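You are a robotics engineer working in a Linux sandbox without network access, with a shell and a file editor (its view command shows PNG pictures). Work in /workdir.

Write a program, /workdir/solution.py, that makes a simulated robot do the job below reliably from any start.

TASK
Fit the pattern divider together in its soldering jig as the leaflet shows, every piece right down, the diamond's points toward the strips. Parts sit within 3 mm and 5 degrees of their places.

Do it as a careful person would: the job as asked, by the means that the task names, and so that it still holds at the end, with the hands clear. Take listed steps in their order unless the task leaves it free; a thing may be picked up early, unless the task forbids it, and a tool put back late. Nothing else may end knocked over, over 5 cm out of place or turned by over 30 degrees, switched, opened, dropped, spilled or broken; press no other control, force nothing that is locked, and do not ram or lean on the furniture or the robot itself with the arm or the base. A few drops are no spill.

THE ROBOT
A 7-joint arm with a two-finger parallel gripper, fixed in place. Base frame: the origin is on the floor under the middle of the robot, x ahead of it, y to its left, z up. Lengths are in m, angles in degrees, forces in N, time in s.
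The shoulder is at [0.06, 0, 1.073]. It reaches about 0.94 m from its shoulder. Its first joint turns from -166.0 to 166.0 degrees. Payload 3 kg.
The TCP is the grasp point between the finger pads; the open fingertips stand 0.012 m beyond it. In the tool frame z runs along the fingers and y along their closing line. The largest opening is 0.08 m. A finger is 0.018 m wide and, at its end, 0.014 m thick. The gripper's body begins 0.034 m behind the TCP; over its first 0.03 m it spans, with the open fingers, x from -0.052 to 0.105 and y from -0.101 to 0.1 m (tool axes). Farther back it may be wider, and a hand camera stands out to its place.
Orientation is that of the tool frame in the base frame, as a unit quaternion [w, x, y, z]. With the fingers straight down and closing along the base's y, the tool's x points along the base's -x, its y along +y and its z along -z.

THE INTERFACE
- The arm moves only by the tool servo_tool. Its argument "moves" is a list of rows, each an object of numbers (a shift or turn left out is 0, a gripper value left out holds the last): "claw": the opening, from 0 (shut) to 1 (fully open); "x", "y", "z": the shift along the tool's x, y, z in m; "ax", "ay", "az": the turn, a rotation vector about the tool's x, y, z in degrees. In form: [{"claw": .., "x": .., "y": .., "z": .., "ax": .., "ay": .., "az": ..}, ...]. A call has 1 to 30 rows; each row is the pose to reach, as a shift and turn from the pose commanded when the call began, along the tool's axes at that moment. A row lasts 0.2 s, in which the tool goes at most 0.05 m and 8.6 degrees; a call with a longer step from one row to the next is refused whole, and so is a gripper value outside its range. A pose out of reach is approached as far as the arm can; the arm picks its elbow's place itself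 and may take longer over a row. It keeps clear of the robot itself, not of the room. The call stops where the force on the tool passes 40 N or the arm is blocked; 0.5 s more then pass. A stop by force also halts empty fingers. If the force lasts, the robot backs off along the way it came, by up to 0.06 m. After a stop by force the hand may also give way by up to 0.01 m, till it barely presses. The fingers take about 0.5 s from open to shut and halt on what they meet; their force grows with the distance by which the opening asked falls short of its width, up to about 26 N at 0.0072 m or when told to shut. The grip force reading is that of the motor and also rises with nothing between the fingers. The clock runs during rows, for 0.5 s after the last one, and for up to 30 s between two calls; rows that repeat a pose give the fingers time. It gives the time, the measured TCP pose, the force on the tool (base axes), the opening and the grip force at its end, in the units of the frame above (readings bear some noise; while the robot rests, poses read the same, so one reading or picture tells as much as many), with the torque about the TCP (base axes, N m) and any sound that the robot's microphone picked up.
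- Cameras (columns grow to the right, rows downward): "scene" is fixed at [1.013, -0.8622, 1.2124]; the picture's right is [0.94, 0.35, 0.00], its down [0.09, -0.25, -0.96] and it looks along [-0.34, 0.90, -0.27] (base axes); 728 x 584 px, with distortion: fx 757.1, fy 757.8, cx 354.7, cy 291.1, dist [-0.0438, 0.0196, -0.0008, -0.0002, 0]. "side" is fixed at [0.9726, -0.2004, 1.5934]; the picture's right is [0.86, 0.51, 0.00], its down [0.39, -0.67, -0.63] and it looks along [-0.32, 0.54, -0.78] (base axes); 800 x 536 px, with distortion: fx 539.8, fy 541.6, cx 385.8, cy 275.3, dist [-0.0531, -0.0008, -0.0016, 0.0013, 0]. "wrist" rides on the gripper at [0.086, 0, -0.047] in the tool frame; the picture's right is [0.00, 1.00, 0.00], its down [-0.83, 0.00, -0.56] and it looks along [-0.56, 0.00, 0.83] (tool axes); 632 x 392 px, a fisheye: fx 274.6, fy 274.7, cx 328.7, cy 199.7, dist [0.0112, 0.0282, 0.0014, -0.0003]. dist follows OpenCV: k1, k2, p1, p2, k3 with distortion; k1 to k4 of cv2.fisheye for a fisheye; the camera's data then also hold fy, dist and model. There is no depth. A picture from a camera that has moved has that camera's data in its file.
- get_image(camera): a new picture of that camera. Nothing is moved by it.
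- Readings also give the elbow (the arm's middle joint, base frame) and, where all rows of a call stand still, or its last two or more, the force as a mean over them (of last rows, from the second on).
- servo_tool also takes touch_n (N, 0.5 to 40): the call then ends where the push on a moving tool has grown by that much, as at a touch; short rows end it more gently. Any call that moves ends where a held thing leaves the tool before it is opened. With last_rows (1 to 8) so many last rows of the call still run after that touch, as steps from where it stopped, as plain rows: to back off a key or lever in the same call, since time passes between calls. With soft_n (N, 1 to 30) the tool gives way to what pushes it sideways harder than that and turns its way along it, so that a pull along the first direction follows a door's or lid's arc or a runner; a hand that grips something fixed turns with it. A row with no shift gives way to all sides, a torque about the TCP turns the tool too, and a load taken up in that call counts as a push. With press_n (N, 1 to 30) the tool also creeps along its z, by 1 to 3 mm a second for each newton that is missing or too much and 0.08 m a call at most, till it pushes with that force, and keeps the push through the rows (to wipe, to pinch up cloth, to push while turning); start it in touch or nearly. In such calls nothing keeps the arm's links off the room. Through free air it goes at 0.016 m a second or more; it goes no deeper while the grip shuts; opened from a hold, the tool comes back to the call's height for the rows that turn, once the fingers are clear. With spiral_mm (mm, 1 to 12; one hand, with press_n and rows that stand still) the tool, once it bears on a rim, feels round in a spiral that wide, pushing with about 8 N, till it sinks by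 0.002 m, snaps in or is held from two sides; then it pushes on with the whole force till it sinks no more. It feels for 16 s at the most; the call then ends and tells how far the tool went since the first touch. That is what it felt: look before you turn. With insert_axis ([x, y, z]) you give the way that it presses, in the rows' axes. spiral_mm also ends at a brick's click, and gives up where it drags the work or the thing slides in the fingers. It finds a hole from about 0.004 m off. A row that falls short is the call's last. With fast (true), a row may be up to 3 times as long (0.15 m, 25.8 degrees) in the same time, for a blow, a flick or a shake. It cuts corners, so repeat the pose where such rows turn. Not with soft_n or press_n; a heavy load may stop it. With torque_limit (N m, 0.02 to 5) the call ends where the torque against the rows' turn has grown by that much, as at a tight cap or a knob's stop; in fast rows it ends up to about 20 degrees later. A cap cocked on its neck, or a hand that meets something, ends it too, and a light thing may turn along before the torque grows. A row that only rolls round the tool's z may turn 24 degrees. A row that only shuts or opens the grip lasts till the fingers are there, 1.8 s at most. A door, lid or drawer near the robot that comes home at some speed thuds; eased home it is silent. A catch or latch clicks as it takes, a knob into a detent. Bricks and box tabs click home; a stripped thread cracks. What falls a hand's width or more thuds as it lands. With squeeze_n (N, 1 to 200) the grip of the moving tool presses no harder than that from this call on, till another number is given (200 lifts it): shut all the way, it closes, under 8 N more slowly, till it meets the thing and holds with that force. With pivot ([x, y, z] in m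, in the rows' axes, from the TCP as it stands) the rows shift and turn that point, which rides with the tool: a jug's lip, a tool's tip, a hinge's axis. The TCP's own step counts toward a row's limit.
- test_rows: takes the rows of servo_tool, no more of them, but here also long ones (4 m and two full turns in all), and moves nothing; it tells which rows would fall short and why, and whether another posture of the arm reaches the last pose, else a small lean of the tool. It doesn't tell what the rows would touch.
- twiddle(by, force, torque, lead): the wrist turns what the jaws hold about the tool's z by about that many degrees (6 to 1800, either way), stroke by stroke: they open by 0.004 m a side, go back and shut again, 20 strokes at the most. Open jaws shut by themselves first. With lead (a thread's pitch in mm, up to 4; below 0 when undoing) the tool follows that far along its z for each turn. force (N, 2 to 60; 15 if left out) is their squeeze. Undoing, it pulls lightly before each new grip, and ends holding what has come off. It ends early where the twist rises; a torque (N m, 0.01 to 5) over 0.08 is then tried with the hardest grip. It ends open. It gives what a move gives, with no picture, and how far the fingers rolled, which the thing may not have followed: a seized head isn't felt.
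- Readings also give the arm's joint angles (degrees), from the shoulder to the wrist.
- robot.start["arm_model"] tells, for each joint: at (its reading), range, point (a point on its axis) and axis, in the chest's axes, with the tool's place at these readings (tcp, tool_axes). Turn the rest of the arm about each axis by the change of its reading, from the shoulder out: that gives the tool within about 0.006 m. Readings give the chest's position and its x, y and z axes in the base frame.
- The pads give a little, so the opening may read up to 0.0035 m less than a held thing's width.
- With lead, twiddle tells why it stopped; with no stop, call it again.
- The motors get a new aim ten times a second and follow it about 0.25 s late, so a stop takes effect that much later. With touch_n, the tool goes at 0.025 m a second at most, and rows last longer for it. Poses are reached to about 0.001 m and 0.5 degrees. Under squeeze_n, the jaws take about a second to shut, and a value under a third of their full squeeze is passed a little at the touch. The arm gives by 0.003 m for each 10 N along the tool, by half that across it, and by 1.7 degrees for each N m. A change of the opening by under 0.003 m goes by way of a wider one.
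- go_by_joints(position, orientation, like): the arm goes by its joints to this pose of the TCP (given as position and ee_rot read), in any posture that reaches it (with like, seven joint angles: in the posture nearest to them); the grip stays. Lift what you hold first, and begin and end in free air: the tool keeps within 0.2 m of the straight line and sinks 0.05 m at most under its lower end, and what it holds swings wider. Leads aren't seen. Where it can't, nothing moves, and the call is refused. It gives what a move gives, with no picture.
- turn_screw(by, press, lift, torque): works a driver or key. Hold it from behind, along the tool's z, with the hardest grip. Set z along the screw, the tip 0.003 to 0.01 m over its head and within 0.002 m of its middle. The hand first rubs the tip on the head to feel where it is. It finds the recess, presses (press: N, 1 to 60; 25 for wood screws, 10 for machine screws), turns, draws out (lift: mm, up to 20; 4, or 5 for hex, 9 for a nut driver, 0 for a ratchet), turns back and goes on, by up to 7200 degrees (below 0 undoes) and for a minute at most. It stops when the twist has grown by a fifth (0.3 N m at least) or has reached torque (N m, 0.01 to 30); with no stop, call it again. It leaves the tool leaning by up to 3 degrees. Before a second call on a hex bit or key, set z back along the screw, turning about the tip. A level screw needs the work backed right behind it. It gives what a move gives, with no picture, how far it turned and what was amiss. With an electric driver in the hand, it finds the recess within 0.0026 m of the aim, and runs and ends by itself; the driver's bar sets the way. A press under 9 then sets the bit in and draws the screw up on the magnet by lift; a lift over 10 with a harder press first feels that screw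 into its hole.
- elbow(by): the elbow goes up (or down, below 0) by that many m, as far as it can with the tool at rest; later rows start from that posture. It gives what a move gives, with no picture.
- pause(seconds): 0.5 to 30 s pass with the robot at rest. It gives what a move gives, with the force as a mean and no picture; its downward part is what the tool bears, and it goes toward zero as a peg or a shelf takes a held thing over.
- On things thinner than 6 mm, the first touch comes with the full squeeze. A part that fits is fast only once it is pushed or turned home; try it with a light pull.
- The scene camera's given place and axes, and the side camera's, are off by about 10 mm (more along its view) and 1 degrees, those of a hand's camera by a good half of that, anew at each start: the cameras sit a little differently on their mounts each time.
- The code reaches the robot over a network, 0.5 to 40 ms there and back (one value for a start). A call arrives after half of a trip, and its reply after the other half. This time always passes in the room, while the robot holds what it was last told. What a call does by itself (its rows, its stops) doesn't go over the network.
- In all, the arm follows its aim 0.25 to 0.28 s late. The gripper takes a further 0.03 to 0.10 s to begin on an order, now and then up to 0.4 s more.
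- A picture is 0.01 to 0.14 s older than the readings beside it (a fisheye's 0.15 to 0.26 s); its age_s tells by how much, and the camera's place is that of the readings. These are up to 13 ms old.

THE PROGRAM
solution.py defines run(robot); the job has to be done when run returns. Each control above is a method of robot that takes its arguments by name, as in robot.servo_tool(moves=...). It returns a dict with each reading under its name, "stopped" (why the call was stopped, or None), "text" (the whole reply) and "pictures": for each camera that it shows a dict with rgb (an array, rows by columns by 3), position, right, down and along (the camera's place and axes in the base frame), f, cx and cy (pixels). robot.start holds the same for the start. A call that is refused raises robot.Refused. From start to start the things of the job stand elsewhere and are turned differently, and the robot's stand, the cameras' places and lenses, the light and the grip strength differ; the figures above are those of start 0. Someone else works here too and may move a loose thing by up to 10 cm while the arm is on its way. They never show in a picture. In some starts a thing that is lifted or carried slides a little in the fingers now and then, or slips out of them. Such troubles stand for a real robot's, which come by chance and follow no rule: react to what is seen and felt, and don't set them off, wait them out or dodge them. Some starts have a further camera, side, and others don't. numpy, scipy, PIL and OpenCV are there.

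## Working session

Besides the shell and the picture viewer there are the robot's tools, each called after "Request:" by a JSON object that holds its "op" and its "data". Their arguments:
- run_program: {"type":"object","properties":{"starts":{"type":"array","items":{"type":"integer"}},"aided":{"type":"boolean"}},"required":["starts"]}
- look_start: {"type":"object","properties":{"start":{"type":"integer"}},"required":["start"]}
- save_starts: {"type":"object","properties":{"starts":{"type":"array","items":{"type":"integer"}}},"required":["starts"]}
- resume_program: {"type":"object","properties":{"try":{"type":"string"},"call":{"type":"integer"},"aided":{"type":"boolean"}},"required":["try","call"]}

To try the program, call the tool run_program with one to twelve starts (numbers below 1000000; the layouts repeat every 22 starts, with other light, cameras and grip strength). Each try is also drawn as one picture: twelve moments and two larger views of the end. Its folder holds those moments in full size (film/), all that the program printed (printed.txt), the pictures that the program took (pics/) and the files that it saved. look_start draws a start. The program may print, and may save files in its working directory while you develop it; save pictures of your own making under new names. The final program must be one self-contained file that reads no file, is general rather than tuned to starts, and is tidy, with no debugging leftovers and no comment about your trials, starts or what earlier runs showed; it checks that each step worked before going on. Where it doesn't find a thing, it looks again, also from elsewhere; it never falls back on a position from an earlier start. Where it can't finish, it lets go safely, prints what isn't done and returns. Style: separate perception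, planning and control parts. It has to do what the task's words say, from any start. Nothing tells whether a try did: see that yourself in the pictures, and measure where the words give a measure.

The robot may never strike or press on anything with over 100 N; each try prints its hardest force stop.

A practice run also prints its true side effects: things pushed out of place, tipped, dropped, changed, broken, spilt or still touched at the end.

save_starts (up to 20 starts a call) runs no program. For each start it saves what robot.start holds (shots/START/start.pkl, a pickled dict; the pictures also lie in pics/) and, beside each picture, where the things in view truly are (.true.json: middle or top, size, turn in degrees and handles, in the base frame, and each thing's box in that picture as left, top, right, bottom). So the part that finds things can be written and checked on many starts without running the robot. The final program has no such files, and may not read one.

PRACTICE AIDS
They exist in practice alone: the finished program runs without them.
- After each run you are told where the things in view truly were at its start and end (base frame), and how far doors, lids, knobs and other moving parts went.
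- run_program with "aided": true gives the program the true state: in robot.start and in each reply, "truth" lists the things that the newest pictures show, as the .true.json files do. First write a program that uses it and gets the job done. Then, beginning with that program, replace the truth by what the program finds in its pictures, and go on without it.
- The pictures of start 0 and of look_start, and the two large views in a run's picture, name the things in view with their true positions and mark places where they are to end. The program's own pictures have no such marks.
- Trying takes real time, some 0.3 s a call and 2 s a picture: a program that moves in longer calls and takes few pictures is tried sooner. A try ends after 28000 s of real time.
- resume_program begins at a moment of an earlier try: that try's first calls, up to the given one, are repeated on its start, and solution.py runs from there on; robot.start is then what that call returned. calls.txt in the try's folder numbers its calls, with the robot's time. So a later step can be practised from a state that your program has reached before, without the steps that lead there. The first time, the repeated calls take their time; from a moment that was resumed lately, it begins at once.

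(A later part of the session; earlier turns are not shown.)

View /workdir/v/a.png

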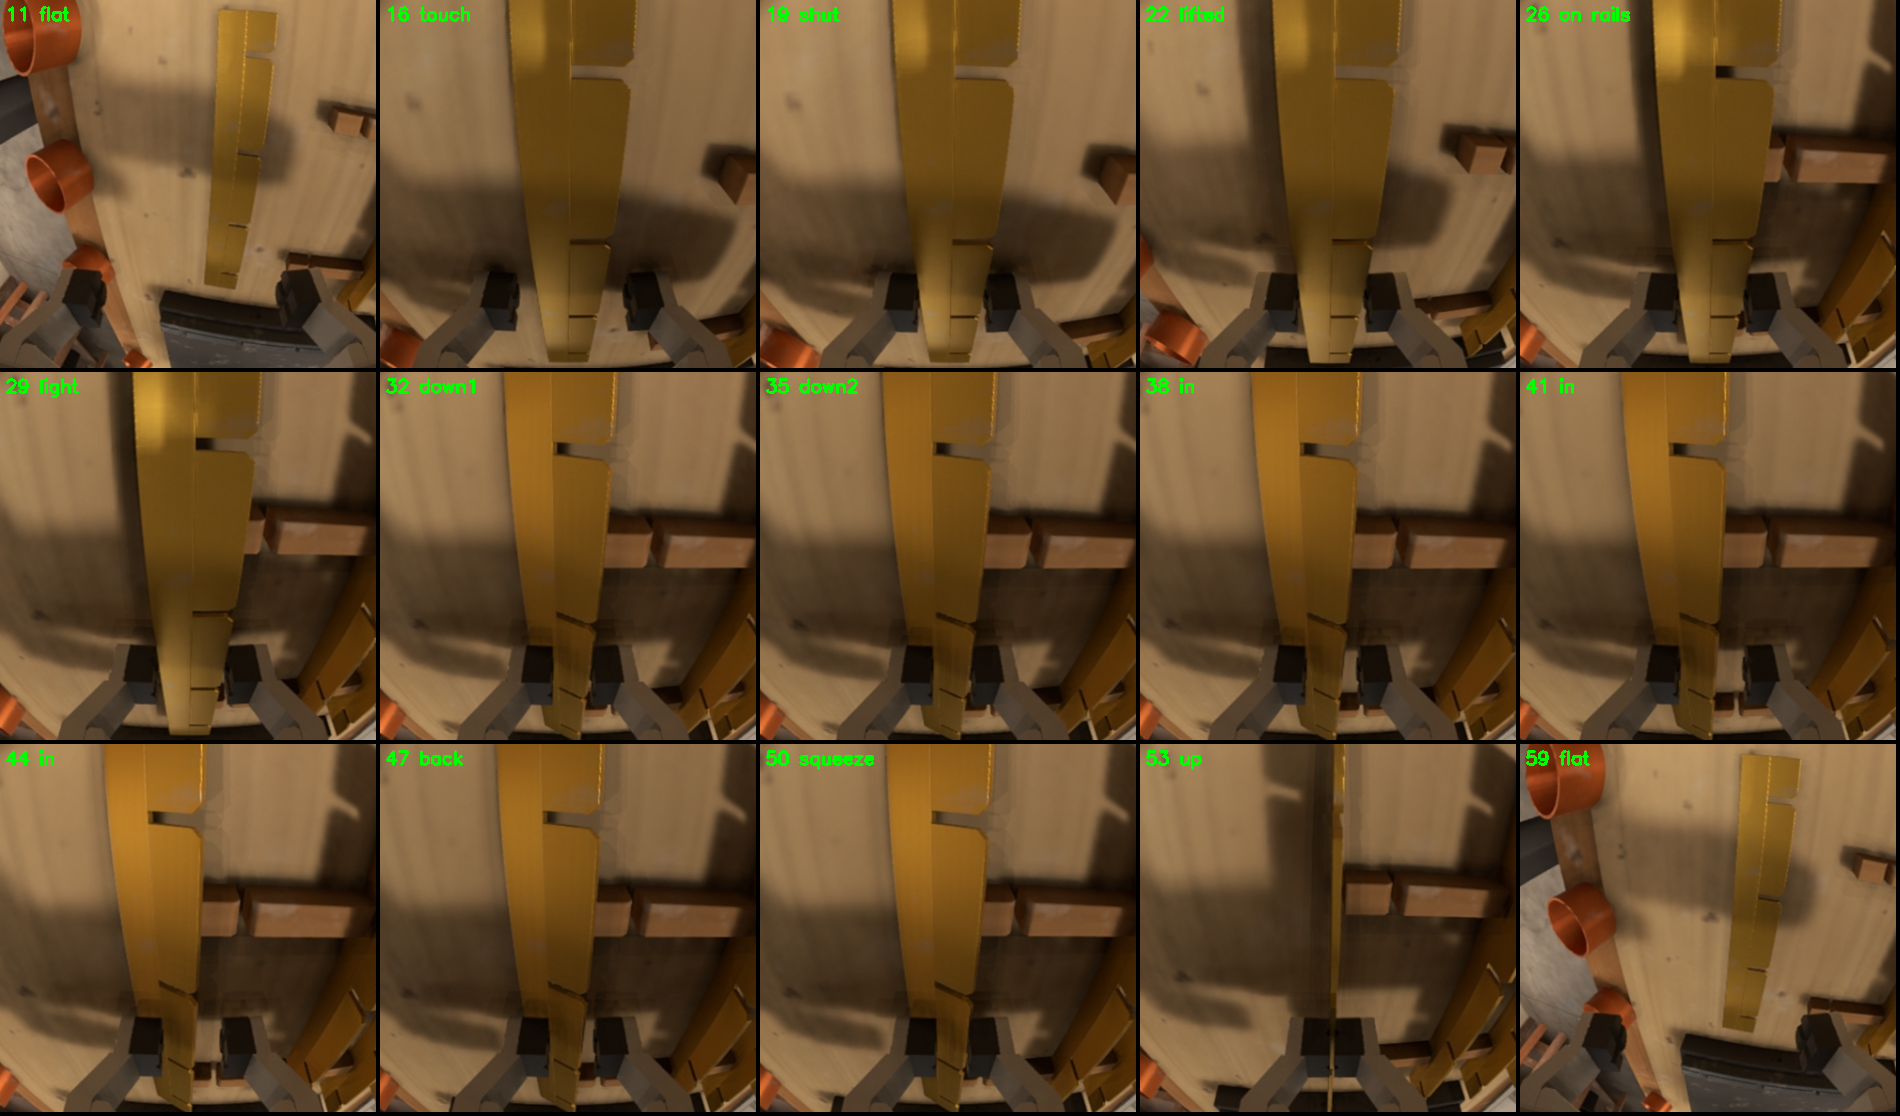

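```bash
cd /workdir && cat build.sh && cat src/a_geom.py src/b_models.py
```

```text
#!/bin/bash
cd /workdir; cat src/[a-z]*_*.py > core.py
if [ "$1" = final ]; then cp core.py solution.py; elif [ -n "$1" ]; then cat core.py "$@" > solution.py; fi
"""Fit the pattern divider together in its soldering jig.

The program has five parts: geometry, part models, perception, planning and control; the job
itself follows at the end. Poses are 4 x 4 matrices in the base frame, lengths are in metres.
"""
import itertools
from dataclasses import dataclass, field

import cv2
import numpy as np
from scipy import ndimage, optimize, signal
from scipy.spatial.transform import Rotation

# =============================================================================================
# Geometry
# =============================================================================================

MM = 0.001
UP = np.array([0.0, 0.0, 1.0])


def frame(rotation=None, position=None):
    pose = np.eye(4)
    if rotation is not None:
        pose[:3, :3] = rotation
    if position is not None:
        pose[:3, 3] = position
    return pose


def shift(x=0.0, y=0.0, z=0.0):
    return frame(position=(x, y, z))


def turn(axis, degrees):
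    return frame(Rotation.from_euler(axis, degrees, degrees=True).as_matrix())


def invert(pose):
    return frame(pose[:3, :3].T, -pose[:3, :3].T @ pose[:3, 3])


def apply(pose, points):
    return np.asarray(points) @ pose[:3, :3].T + pose[:3, 3]


def nudge(pose, step):
    """The pose after a shift (step[:3]) and a turn about its own origin (step[3:]), base axes."""
    return frame(Rotation.from_rotvec(step[3:]).as_matrix() @ pose[:3, :3], pose[:3, 3] + step[:3])


def difference(start, end):
    """The step that nudges start to end."""
    spin = Rotation.from_matrix(end[:3, :3] @ start[:3, :3].T).as_rotvec()
    return np.r_[end[:3, 3] - start[:3, 3], spin]


def separation(first, second):
    """Distance (m) and angle (degrees) between two poses."""
    step = difference(first, second)
    return np.linalg.norm(step[:3]), np.degrees(np.linalg.norm(step[3:]))


def unit(vectors):
    return vectors / np.maximum(np.linalg.norm(vectors, axis=-1, keepdims=True), 1e-12)


def heading(vector):
    return np.degrees(np.arctan2(vector[1], vector[0]))


def tilt(pose):
    """Degrees between the pose's z axis and the vertical."""
    return np.degrees(np.arccos(np.clip(pose[2, 2], -1, 1)))


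def wrap(degrees, period=360.0):
    return (degrees + period / 2) % period - period / 2


class Boxes:
    """A set of oriented boxes, for lines of sight and for clearances."""

    def __init__(self, poses=(), halves=()):
        self.poses = np.reshape(poses, (-1, 4, 4))
        self.halves = np.reshape(halves, (-1, 3))

    @classmethod
    def spanning(cls, *spans):
        """Boxes given as (x0, x1, y0, y1, z0, z1) in millimetres."""
        spans = np.reshape(spans, (-1, 3, 2)) * MM
        return cls([frame(position=middle) for middle in spans.mean(2)], np.ptp(spans, axis=2) / 2)

    @classmethod
    def union(cls, sets):
        sets = [cls(), *sets]
        return cls(np.concatenate([s.poses for s in sets]), np.concatenate([s.halves for s in sets]))

    def placed(self, pose):
        return Boxes(pose @ self.poses, self.halves)

    def near(self, points, reach):
        """Those boxes that may come within reach of the points' bounding box."""
        extent = np.einsum("bij,bj->bi", np.abs(self.poses[:, :3, :3]), self.halves) + reach
        middles = self.poses[:, :3, 3]
        keep = np.all((middles + extent > points.min(0)) & (middles - extent < points.max(0)), 1)
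        return Boxes(self.poses[keep], self.halves[keep])

    def local(self, points):
        return (points[None] - self.poses[:, None, :3, 3]) @ self.poses[:, :3, :3]

    def hide(self, points, eye):
        """Which points cannot be seen from the eye."""
        if not len(points):
            return np.zeros(0, bool)
        boxes = self.near(np.vstack([points, eye]), 0.0)
        start = boxes.local(points + unit(eye - points) * 0.5 * MM)
        ray = boxes.local(eye[None]) - start
        ray[np.abs(ray) < 1e-9] = 1e-9
        half = boxes.halves[:, None] - 0.25 * MM
        first, second = (-half - start) / ray, (half - start) / ray
        enter, leave = np.minimum(first, second).max(2), np.maximum(first, second).min(2)
        return np.any((enter < leave) & (leave > 0) & (enter < 1), axis=0)

    def distance(self, points, limit):
        """The least distance of the points from the boxes (negative inside), at most limit."""
        boxes = self.near(points, limit)
        if not len(boxes.poses):
            return limit
        excess = np.abs(boxes.local(points)) - boxes.halves[:, None]
        signed = np.linalg.norm(np.maximum(excess, 0), axis=2) + np.minimum(excess.max(2), 0)
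        return min(limit, signed.min())

    def skin(self, spacing):
        """Points spread over the boxes' surfaces."""
        points = []
        for pose, half in zip(self.poses, self.halves):
            ticks = [np.linspace(-1, 1, int(np.ceil(2 * h / spacing)) + 1) for h in half]
            grid = np.stack(np.meshgrid(*ticks), -1).reshape(-1, 3)
            points.append(apply(pose, grid[np.abs(grid).max(1) > 0.999] * half))
        return np.concatenate(points)


# =============================================================================================
# Models of the parts and of the hand (sizes in millimetres, origins in the parts' middles)
# =============================================================================================

GRID = (-75, -25, 25, 75)       # where the strips run in the jig
PART_HEIGHT = 26 * MM           # of strips, rings and diamond
JIG_FLOOR = 20 * MM             # above the jig's underside, which is its origin
COMB_HEIGHT = 12 * MM
BOARD_THICKNESS = 9 * MM


class Shape:
    """A part as edge samples (for fitting) and boxes (for sight lines and clearances)."""

    def __init__(self, name, colour, boxes):
        self.name, self.colour, self.boxes = name, colour, boxes
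        self.edges = np.zeros((0, 4, 3))    # point, tangent, and the normals of the two faces
        self.skin = boxes.skin(6 * MM)
        self.radius = np.linalg.norm(self.skin, axis=1).max()

    def add_prism(self, axes, outline, low, high, spacing=3.0):
        """Edges of an anticlockwise outline in two axes, drawn out along the third."""
        basis = np.eye(3)[["xyz".index(axis) for axis in axes]]
        corners = np.array(outline, float) @ basis[:2]
        sides = np.roll(corners, -1, 0) - corners
        normals = unit(sides @ basis[:2].T[:, ::-1] * (1, -1)) @ basis[:2]
        samples = []

        def add(start, span, first, second):
            count = int(np.linalg.norm(span) / spacing + 0.6)
            for k in range(count):
                samples.append([(start + span * (k + 0.5) / count) * MM, unit(span), first, second])

        for i, corner in enumerate(corners):
            add(corner + basis[2] * low, sides[i], normals[i], -basis[2])
            add(corner + basis[2] * high, sides[i], normals[i], basis[2])
            add(corner + basis[2] * low, basis[2] * (high - low), normals[i], normals[i - 1])
        self.edges = np.concatenate([self.edges, samples])
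        return self


def rectangle(a0, a1, b0, b1):
    return [(a0, b0), (a1, b0), (a1, b1), (a0, b1)]


def rounded(a0, a1, b0, b1, radius):
    outline = []
    for k, (a, b) in enumerate(rectangle(a0 + radius, a1 - radius, b0 + radius, b1 - radius)):
        for angle in np.radians(180 + 90 * k + np.array([0, 22.5, 45, 67.5, 90])):
            outline.append((a + radius * np.cos(angle), b + radius * np.sin(angle)))
    return outline


def slotted(half_length, low, high, depth, width, chamfer):
    """Outline of a plate with four chamfered slots in its upper edge."""
    outline = [(-half_length, low), (half_length, low), (half_length, high)]
    for middle in GRID[::-1]:
        side = [(width / 2 + chamfer, high), (width / 2, high - 1.3 * chamfer), (width / 2, high - depth)]
        outline += [(middle + a, b) for a, b in side] + [(middle - a, b) for a, b in side[::-1]]
    return outline + [(-half_length, high)]


def teeth(half_length, width):
    """The stretches between the four slots."""
    ends = [-half_length] + [m + s * width / 2 for m in GRID for s in (-1, 1)] + [half_length]
    return list(zip(ends[::2], ends[1::2]))


def strip_shape(name, colour, half_length, slots_up):
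    sign = 1 if slots_up else -1
    spans = [(-half_length, half_length, -1, 1, -13 * sign, -0.5 * sign)]
    spans += [(a, b, -1, 1, -13, 13) for a, b in teeth(half_length, 3.4)]
    outline = [(a, sign * b) for a, b in slotted(half_length, -13, 13, 13.5, 3.4, 1.6)][::sign]
    return Shape(name, colour, Boxes.spanning(*spans)).add_prism("xzy", outline, -1, 1, 2.5)


def tube_shape(name, sides, width, wall):
    """A short upright tube whose section is a regular polygon, width across its flats."""
    count = min(sides, 16)
    apothem = width / 2 * np.cos(np.pi / count) / np.cos(np.pi / sides)
    half = ((wall / 2, apothem * np.tan(np.pi / count), 13),) * count
    poses = [turn("z", 360 * k / count) @ shift(x=(apothem - wall / 2) * MM) for k in range(count)]
    shape = Shape(name, "copper", Boxes(poses, np.array(half) * MM))
    angles = 2 * np.pi * (np.arange(sides) + 0.5) / sides
    circle = np.c_[np.cos(angles), np.sin(angles)] / np.cos(np.pi / sides)
    shape.add_prism("xyz", circle * width / 2, -13, 13, 2.5)
    return shape.add_prism("xyz", circle[::-1] * (width / 2 - wall), -13, 13, 2.5)


def jig_shape():
    spans = [(-108, 108, -100, 100, 0, 19), (-106, 106, -98, 98, 0, 20)]
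    spans += [(s * 85, s * 95.5, a, b, 20, 32) for s in (-1, 1) for a, b in teeth(95, 3.4)]
    spans += [(s * 96, s * 104, -95, 95, 20, 32) for s in (-1, 1)]
    shape = Shape("jig", "grey", Boxes.spanning(*spans))
    shape.add_prism("xyz", rectangle(-107.7, 107.7, -99.7, 99.7), 0.5, 19.3, 4.0)
    for low, high in ((85, 95.5), (-95.5, -85)):
        shape.add_prism("yzx", slotted(95, 20, 32, 11.9, 3.4, 1.8), low, high)
    for low, high in ((96.8, 103.7), (-103.7, -96.8)):
        shape.add_prism("xyz", rectangle(low, high, -95, 95), 20, 32, 4.0)
    return shape


def handle_shape():
    """The bridge runs along x; its two channel feet run along y."""
    spans = [(-44, 44, -8, 8, 15, 31), (-76, 76, -6, 6, 13, 15)]
    for s in (-1, 1):
        spans += [(s * 74, s * 76, -6, 6, -21, 15), (s * 71, s * 79, -23, 23, -23, -21),
                  (s * 71, s * 73, -23, 23, -31, -21), (s * 77, s * 79, -23, 23, -31, -21)]
    shape = Shape("handle", "red", Boxes.spanning(*spans))
    shape.add_prism("yzx", rounded(-8, 8, 15, 31, 3), -43.5, 43.5)
    arch = [(74, -21), (76, -21), (76, 15), (-76, 15), (-76, -21), (-74, -21), (-74, 13), (74, 13)]
    shape.add_prism("xzy", arch, -6, 6)
    channel = [(2, -31), (4, -31), (4, -21), (-4, -21), (-4, -31), (-2, -31), (-2, -23), (2, -23)]
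    for middle in (-75, 75):
        shape.add_prism("xzy", [(middle + a, b) for a, b in channel], -23, 23, 2.5)
    return shape


JIG = jig_shape()
LONG_STRIP = strip_shape("long strip", "brass", 95, slots_up=True)
CROSS_STRIP = strip_shape("cross strip", "tin", 83, slots_up=False)
RING = tube_shape("ring", 48, 46, 2)
DIAMOND = tube_shape("diamond", 4, 32, 2)
HANDLE = handle_shape()

DOWN = turn("y", 180)           # the tool with its fingers straight down
FULL_OPENING = 80 * MM
CAMERA_PLACE = np.array([0.086, 0.0, -0.047])
CAMERA_AXIS = unit(np.array([-0.56, 0.0, 0.83]))
PALM = Boxes.spanning((-26, 26, -102, 102, -64, -34), (-34, 34, -104, 104, -110, -64),
                      (-54, -26, -20, 20, -85, -38), (72, 112, -18, 18, -78, -34),
                      (-50, 50, -50, 50, -220, -110))


def finger_boxes(opening, margin=0.0):
    gap, m = opening / MM / 2, margin / MM
    spans = []
    for s in (-1, 1):
        spans += [(-9 - m, 9 + m, s * (gap - m), s * (gap + 14 + m), -10, 12 + m),
                  (-10 - m, 10 + m, s * (gap + 5 - m), s * (gap + 21 + m), -19, -9),
                  (-11 - m, 11 + m, s * (gap + 5 - m), s * (gap + 27 + m), -36, -18)]
    return Boxes.spanning(*spans)
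```

```bash
cd /workdir && cat src/c_percep.py src/d1_fit.py
```

```text
# =============================================================================================
# Perception
# =============================================================================================

class Mount:
    """How far the hand camera really sits from its reported pose (a pose in camera axes)."""

    def __init__(self):
        self.error = np.eye(4)


class View:
    """One picture with its camera. A hand picture also knows the tool's pose and opening."""

    def __init__(self, picture, mount=None, tool=None, opening=0.0):
        self.rgb = np.asarray(picture["rgb"], np.uint8)
        axes = np.array([picture["right"], picture["down"], picture["along"]], float).T
        self.reported = frame(Rotation.from_matrix(axes).as_matrix(), picture["position"])
        self.mount, self.tool, self.opening = mount or Mount(), tool, opening
        self.focal = np.array([picture["f"], picture.get("fy", picture["f"])])
        self.centre = np.array([picture["cx"], picture["cy"]])
        self.dist = np.array(picture.get("dist", np.zeros(5)), float)
        self.fisheye = picture.get("model") == "fisheye"
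        self.cache = {}

    @property
    def camera(self):
        return self.reported @ self.mount.error

    @property
    def eye(self):
        return self.camera[:3, 3]

    def lens(self, angle):
        return 1 + sum(k * angle ** (2 * i + 2) for i, k in enumerate(self.dist[:4]))

    def project(self, points):
        """Pixels of the points, and which of them lie inside the picture."""
        local = apply(invert(self.camera), points)
        radius = np.maximum(np.hypot(local[..., 0], local[..., 1]), 1e-9)
        angle = np.arctan2(radius, local[..., 2])
        if self.fisheye:
            spread = angle * self.lens(angle)
        else:
            slope = np.tan(np.minimum(angle, 1.2))
            spread = slope * (1 + self.dist[0] * slope ** 2 + self.dist[1] * slope ** 4)
        pixels = local[..., :2] * (spread / radius)[..., None] * self.focal + self.centre
        inside = (angle < 1.08) & np.all((pixels > 2) & (pixels < np.array(self.rgb.shape[1::-1]) - 3), -1)
        return pixels, inside

    def rays(self, pixels):
        """Directions of fisheye pixels, in camera axes."""
        offset = (pixels - self.centre) / self.focal
        spread = angle = np.linalg.norm(offset, axis=-1, keepdims=True)
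        for _ in range(8):
            angle = spread / self.lens(angle)
        return np.concatenate([unit(offset) * np.sin(angle), np.cos(angle)], -1)

    def hand(self):
        """What of the hand may stand in the picture."""
        if self.tool is None:
            return Boxes()
        body = Boxes.spanning((-30, 30, -104, 104, -70, -33))
        return Boxes.union([finger_boxes(self.opening, 1.5 * MM), body]).placed(self.tool)

    def usable(self):
        """A picture that is 1 where the scene shows, and 0 at the hand and the lens's rim."""
        if "usable" not in self.cache:
            mask = np.ones(self.rgb.shape[:2], np.float32)
            if self.tool is not None:
                rows, columns = np.mgrid[0:mask.shape[0]:4, 0:mask.shape[1]:4]
                rays = self.rays(np.stack([columns, rows], -1).reshape(-1, 2) + 1.5)
                hidden = self.hand().hide(apply(self.camera, rays * 0.25), self.eye) | (rays[:, 2] < 0.47)
                hidden = ndimage.binary_dilation(hidden.reshape(rows.shape), iterations=2)
                mask -= np.kron(hidden, np.ones((4, 4)))[:mask.shape[0], :mask.shape[1]]
            self.cache["usable"] = mask
        return self.cache["usable"]

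    def tone(self):
        """The picture in logarithms, so that contrasts do not depend on the light."""
        if "tone" not in self.cache:
            self.cache["tone"] = np.log(cv2.GaussianBlur(self.rgb.astype(np.float32), (0, 0), 0.5) + 20)
        return self.cache["tone"]


def sample(image, pixels):
    """The image's values at pixels of any shape, interpolated."""
    flat = np.asarray(pixels, np.float32).reshape(-1, 2)
    padded = np.pad(flat, ((0, -len(flat) % 1024), (0, 0))).reshape(-1, 1024, 2)
    values = cv2.remap(image, padded, None, cv2.INTER_LINEAR, borderMode=cv2.BORDER_REPLICATE)
    return values.reshape(-1, *image.shape[2:])[:len(flat)].reshape(*np.shape(pixels)[:-1], *image.shape[2:])


def plan_grid(middle, half_size, cell, height):
    """Points of a level square, as rows along y by columns along x."""
    ticks = np.arange(-half_size, half_size, cell)
    x, y = np.meshgrid(middle[0] + ticks, middle[1] + ticks)
    return np.stack([x, y, np.full_like(x, height)], -1)


def calibrate_mount(views, middle):
    """Set the views' mount so that marks around middle agree between the views.

    Returns the marks' places and the median disagreement in pixels.
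    """
    grid = plan_grid(middle, 0.33, 0.7 * MM, middle[2])
    sift, marks = cv2.SIFT_create(2500, contrastThreshold=0.008), []
    for view in views:
        pixels, inside = view.project(grid)
        plan = sample(view.rgb, pixels)
        mask = ndimage.minimum_filter(inside & (sample(view.usable(), pixels) > 0.9), 15)
        keys, looks = sift.detectAndCompute(cv2.cvtColor(plan, cv2.COLOR_RGB2GRAY), mask.astype(np.uint8))
        small = [i for i, key in enumerate(keys) if key.size < 10]
        spots = np.reshape([keys[i].pt for i in small], (-1, 2)) - 0.25
        if len(small) > 2:
            marks.append((view, spots, view.rays(sample(pixels.astype(np.float32), spots)), looks[small]))
    cameras, rays = [], []
    for one, other in itertools.combinations(marks, 2):
        for best, second in cv2.BFMatcher().knnMatch(one[3], other[3], k=2):
            i, j = best.queryIdx, best.trainIdx
            if best.distance < 0.72 * second.distance and np.linalg.norm(one[1][i] - other[1][j]) < 70:
                cameras.append((one[0].reported, other[0].reported))
                rays.append((one[2][i], other[2][j]))
    if len(rays) < 60:
        return np.zeros((0, 3)), np.inf
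    cameras, rays = np.array(cameras), np.array(rays)

    def sight_lines(step):
        poses = cameras @ nudge(np.eye(4), step)
        ways = np.einsum("nkij,nkj->nki", poses[..., :3, :3], rays)
        return poses[:, 0, :3, 3], poses[:, 1, :3, 3] - poses[:, 0, :3, 3], ways[:, 0], ways[:, 1]

    def misses(step):
        _, base, first, second = sight_lines(step)
        lever = np.sqrt(np.sum(np.cross(base, first) ** 2 + np.cross(base, second) ** 2, axis=1))
        return np.sum(base * np.cross(first, second), axis=1) / lever * views[0].focal[0]

    step = np.zeros(6)
    for scale in (5, 1, 0.3):
        step = optimize.least_squares(misses, step, loss="cauchy", f_scale=scale, x_scale=MM).x
    views[0].mount.error = nudge(np.eye(4), step)
    for view in views:
        view.cache.pop("usable", None)
    eye, base, first, second = sight_lines(step)
    normal = np.cross(first, second)
    depth = np.sum(np.cross(base, second) * normal, axis=1) / np.sum(normal ** 2, axis=1)
    good = (np.abs(misses(step)) < 0.5) & (np.linalg.norm(normal, axis=1) > 0.3)
    return (eye + first * depth[:, None])[good], np.median(np.abs(misses(step)))



FREE = np.array([1.0, 1.0, 1.0, 10.0, 10.0, 10.0])     # how far a fit may stray: shifts, then turns
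LEVEL = np.array([1.0, 1.0, 1.0, 1e-5, 1e-5, 10.0])


@dataclass
class Fit:
    pose: np.ndarray
    score: float        # the share of the visible edges that the pictures confirm
    seen: float         # the length of the visible edges, in pixels


def visible_edges(edges, pose, view, blockers):
    """The edge samples that show in a view: indices, pixels, pixel normals, slopes and weights.

    A slope tells how many pixels the sample moves along its normal for a step of the part.
    """
    points = apply(pose, edges[:, 0])
    facing = np.einsum("nij,nj->ni", edges[:, 2:], unit(apply(invert(pose), view.eye) - edges[:, 0]))
    outline = facing[:, 0] * facing[:, 1] < 0
    crease = (facing.min(1) > 0) & (np.sum(edges[:, 2] * edges[:, 3], 1) < 0.8)
    pixels, inside = view.project(points)
    index = np.flatnonzero((outline | crease) & inside)
    index = index[~blockers.hide(points[index], view.eye)]
    pixels = pixels[index]
    moved = view.project(points[index, None] + 0.1 * MM * pose[:3, :3].T)[0]
    flow = (moved - pixels[:, None]) / (0.1 * MM)
    along = np.einsum("ni,nij->nj", edges[index, 1], flow)
    normals = unit(along)[:, ::-1] * (1, -1)
    slopes = np.einsum("nij,nj->ni", flow, normals)
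    weights = np.minimum(np.linalg.norm(along, axis=1) * 2.5 * MM, 5) * np.where(outline[index], 1.0, 0.5)
    return index, pixels, normals, np.c_[slopes, np.cross(edges[index, 0], slopes)], weights


def edge_peaks(view, pixels, normals, reach, count=4):
    """Offsets and strengths (0 to 1) of the picture's edges across each sample."""
    offsets = np.arange(-reach - 1, reach + 1.1, 0.5)
    spots = pixels[:, None] + offsets[:, None] * normals[:, None]
    side = 1.2 * normals[:, None, ::-1] * (1, -1)
    profile = sum(sample(view.tone(), spots + k * side) for k in (-1, 0, 1)) / 3
    steep = np.linalg.norm(profile[:, 2:] - profile[:, :-2], axis=2)
    before, here, after = steep[:, :-2], steep[:, 1:-1], steep[:, 2:]
    peak = (here >= before) & (here > after)
    places = offsets[2:-2] + peak * 0.25 * (before - after) / np.minimum(before - 2 * here + after, -1e-6)
    strengths = peak * here ** 2 / (here ** 2 + 0.06 ** 2)
    best = np.argsort(-strengths, axis=1)[:, :count]
    return np.take_along_axis(places, best, 1), np.take_along_axis(strengths, best, 1)


def fit_edges(shape, pose, views, others=None, slack=FREE, reaches=(8, 3), thin=1):
    """Move a shape from its supposed pose until its edges lie on those of the pictures."""
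    prior, edges = pose, shape.edges[::thin]
    for reach in reaches:
        rows = []
        for view in views:
            blockers = Boxes.union([shape.boxes.placed(pose), view.hand(), others or Boxes()])
            _, pixels, normals, slopes, weights = visible_edges(edges, pose, view, blockers)
            if len(pixels):
                rows.append((slopes, weights * thin, *edge_peaks(view, pixels, normals, reach)))
        if not rows:
            return Fit(pose, 0.0, 0.0)
        slopes, weights, places, strengths = map(np.concatenate, zip(*rows))
        strayed, step = difference(np.eye(4), invert(prior) @ pose), np.zeros(6)
        damping = np.repeat((1 / 0.02, 1 / 0.5), 3) ** 2
        for spread in np.geomspace(reach / 2.2, max(reach / 6, 0.6), 10):
            claims = strengths * np.exp(-0.5 * ((places - (slopes @ step)[:, None]) / spread) ** 2)
            claims *= (weights / (claims.sum(1) + 0.15) / (30 * spread ** 2))[:, None]
            normal = slopes.T * claims.sum(1) @ slopes + np.diag(slack ** -2.0 + damping)
            step = np.linalg.solve(normal, slopes.T @ np.sum(claims * places, 1) - strayed / slack ** 2)
        pose = pose @ nudge(np.eye(4), step)
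    hits = np.max(strengths * np.exp(-0.5 * ((places - (slopes @ step)[:, None]) / 0.8) ** 2), axis=1)
    return Fit(pose, hits @ weights / weights.sum(), weights.sum())
```

```bash
cd /workdir && cat src/e_plan.py src/f_control.py
```

```text
# =============================================================================================
# Planning
# =============================================================================================

ARM_SPAN = 0.719                # from the shoulder to the wrist's centre, stretched out
ROLL_RANGE = (-200.0, 110.0)    # the part of the last joint's range that is used


def stance(yaw, pitch=0.0, roll=0.0):
    """The tool pointing down, its camera on the side opposite to yaw, then leaned."""
    return turn("z", yaw) @ DOWN @ turn("y", pitch) @ turn("x", roll)


def split_stance(pose):
    """A tool's orientation as a lean (a level rotation vector) after a yaw in degrees."""
    axis = np.cross(-UP, pose[:3, 2])
    lean = unit(axis) * np.arctan2(np.linalg.norm(axis), -pose[2, 2])
    level = Rotation.from_rotvec(-lean).as_matrix() @ pose[:3, :3]
    return lean, heading(-level[:, 0])


class Reach:
    """What the arm can reach, and how it gets from one pose to another."""

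    def __init__(self, start):
        joint = np.array(start["arm_model"]["point"][1])
        self.shoulder = np.array(start["chest position"]) + joint @ np.array(start["chest axes"])

    def wrist(self, tool):
        """The wrist's centre, from the shoulder."""
        way = tool[:3, 2]
        flange = tool[:3, 3] - 0.207 * way - self.shoulder
        return flange - 0.088 * unit(flange - (flange @ way) * way)

    def spare(self, tool):
        return ARM_SPAN - np.linalg.norm(self.wrist(tool))

    def bearing(self, point):
        return heading(point - self.shoulder)

    def roll(self, tool):
        """About where the last joint stands at this pose."""
        middle = np.mean(ROLL_RANGE)
        return middle + wrap(heading(self.wrist(tool)) - split_stance(tool)[1] - middle)

    def allows(self, tool, spare=0.012):
        return self.spare(tool) > spare and ROLL_RANGE[0] < self.roll(tool) < ROLL_RANGE[1]

    def path(self, start, end, stride=0.04):
        """Poses along the straight way, turning in the sense that the last joint allows."""
        (first_lean, first_yaw), (last_lean, last_yaw) = split_stance(start), split_stance(end)
        swing = wrap(heading(self.wrist(end)) - heading(self.wrist(start))) - self.roll(end) + self.roll(start)
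        swing += wrap(last_yaw - first_yaw - swing)
        angle = np.hypot(swing, np.degrees(np.linalg.norm(last_lean - first_lean)))
        count = int(max(np.linalg.norm(end[:3, 3] - start[:3, 3]) / stride, angle / 7.5)) + 1
        poses = []
        for share in np.arange(1, count + 1) / count:
            lean = Rotation.from_rotvec(first_lean + share * (last_lean - first_lean)).as_matrix()
            place = start[:3, 3] + share * (end[:3, 3] - start[:3, 3])
            poses.append(frame(lean, place) @ stance(first_yaw + share * swing))
        return poses


def raised(pose, height):
    return shift(z=height) @ pose


def seats(shape):
    """The places of a kind of part in the jig, each as the part's pose in the jig's frame."""
    level = JIG_FLOOR + PART_HEIGHT / 2
    if shape is LONG_STRIP:
        return [shift(0, g * MM, level) for g in GRID]
    if shape is CROSS_STRIP:
        return [shift(g * MM, 0, level) @ turn("z", 90) for g in GRID]
    if shape is RING:
        return [shift(x * MM, y * MM, level) for x in (-50, 50) for y in (-50, 50)]
    if shape is DIAMOND:
        return [shift(z=level) @ turn("z", 45)]
    return [shift(z=JIG_FLOOR + PART_HEIGHT + 22 * MM) @ turn("z", 90)]


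@dataclass
class Grasp:
    hold: np.ndarray            # the tool in the frame of the hanging part
    roll: float                 # the tool's further lean while it takes the part, in degrees
    width: float
    opening: float
    cost: float

    def tool(self, part_pose):
        return part_pose @ self.hold @ turn("x", self.roll)


def grasps(shape):
    """The ways to hold a part, the plainest first."""
    found = []
    if shape in (RING, DIAMOND):
        width, step = (46 * MM, 15) if shape is RING else (32 * MM, 90)
        for yaw, gap in itertools.product(range(0, 360, step), (14, 8)):
            hold = shift(z=(13 + 12 - 10) * MM) @ stance(yaw)
            found.append(Grasp(hold, 0.0, width, width + gap * MM, (14 - gap) / 4))
        return sorted(found, key=lambda grasp: grasp.cost)
    if shape is HANDLE:
        width, top, places, rolls = 18 * MM, 31, (0, -14, 14, -28, 28), range(-20, 21, 4)
    else:
        width, top, places, rolls = 2 * MM, 13, (0, -10, 10, -36, 36, -50, 50), range(-8, 9, 2)
    for yaw, place, pitch, roll, depth in itertools.product((0, 180), places, range(-40, 41, 8), rolls, (19, 12)):
        lowest = 12 * np.cos(np.radians(pitch)) + 9 * abs(np.sin(np.radians(pitch)))
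        hold = shift(place * MM, 0, (top - depth + lowest) * MM) @ stance(yaw, pitch)
        cost = abs(place) / 10 + abs(pitch) / 10 + abs(roll) / 2 + (19 - depth) / 7
        found.append(Grasp(hold, roll, width, width + 16 * MM, cost))
    return sorted(found, key=lambda grasp: grasp.cost)


def clearance(tool, opening, obstacles, limit=0.01):
    """How near the hand comes to obstacle points."""
    close = obstacles[np.linalg.norm(obstacles - tool[:3, 3], axis=1) < 0.24]
    if not len(close):
        return limit
    return Boxes.union([PALM, finger_boxes(opening)]).distance(apply(invert(tool), close), limit)


# =============================================================================================
# Control
# =============================================================================================

class Arm:
    """Moves the tool to poses in the base frame, and takes its pictures."""

    def __init__(self, robot):
        self.robot = robot
        self.reach = Reach(robot.start)
        self.mount = Mount()
        self.bias = np.zeros(3)         # of the position readings, against the camera's poses
        self.reply = robot.start

    @property
    def pose(self):
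        w, x, y, z = self.reply["ee_rot"]
        return frame(Rotation.from_quat([x, y, z, w]).as_matrix(), self.reply["position"] - self.bias)

    @property
    def opening(self):
        return self.reply["grip_width"]

    @property
    def force(self):
        return np.array(self.reply.get("mean force", self.reply["ft_force"]))

    def rows(self, poses, opening=None):
        rows = []
        for local in invert(self.pose) @ np.array(poses):
            spin = Rotation.from_matrix(local[:3, :3]).as_rotvec(degrees=True)
            rows.append(dict(zip(("x", "y", "z", "ax", "ay", "az"), map(float, (*local[:3, 3], *spin)))))
            if opening is not None:
                rows[-1]["claw"] = float(np.clip(opening / FULL_OPENING, 0, 1))
        return rows

    def follow(self, poses, opening=None, rest=0, **options):
        """Run through the poses and rest some rows at the last. Returns why it stopped, or None."""
        while poses:
            batch, poses = poses[:20], poses[20:]
            batch += [] if poses else batch[-1:] * rest
            self.reply = self.robot.servo_tool(moves=self.rows(batch, opening), **options)
            if self.reply["stopped"]:
                break
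        return self.reply["stopped"]

    def move(self, goal, stride=0.04, **options):
        return self.follow(self.reach.path(self.pose, goal, stride), **options)

    def settle(self, goal, tolerance=0.3 * MM, tries=3):
        """Take out what is left of the way to a near goal."""
        for _ in range(tries):
            distance, angle = separation(self.pose, goal)
            if distance < tolerance and angle < 0.3:
                break
            self.move(goal, stride=4 * MM, rest=1)

    def grip(self, opening):
        self.reply = self.robot.servo_tool(moves=[{"claw": float(opening / FULL_OPENING)}] * 3)

    def pause(self, seconds=0.6):
        self.reply = self.robot.pause(seconds=seconds)

    def look(self):
        self.pause()
        picture = self.robot.get_image(camera="wrist")["pictures"]["wrist"]
        return View(picture, self.mount, self.pose, self.opening)
```

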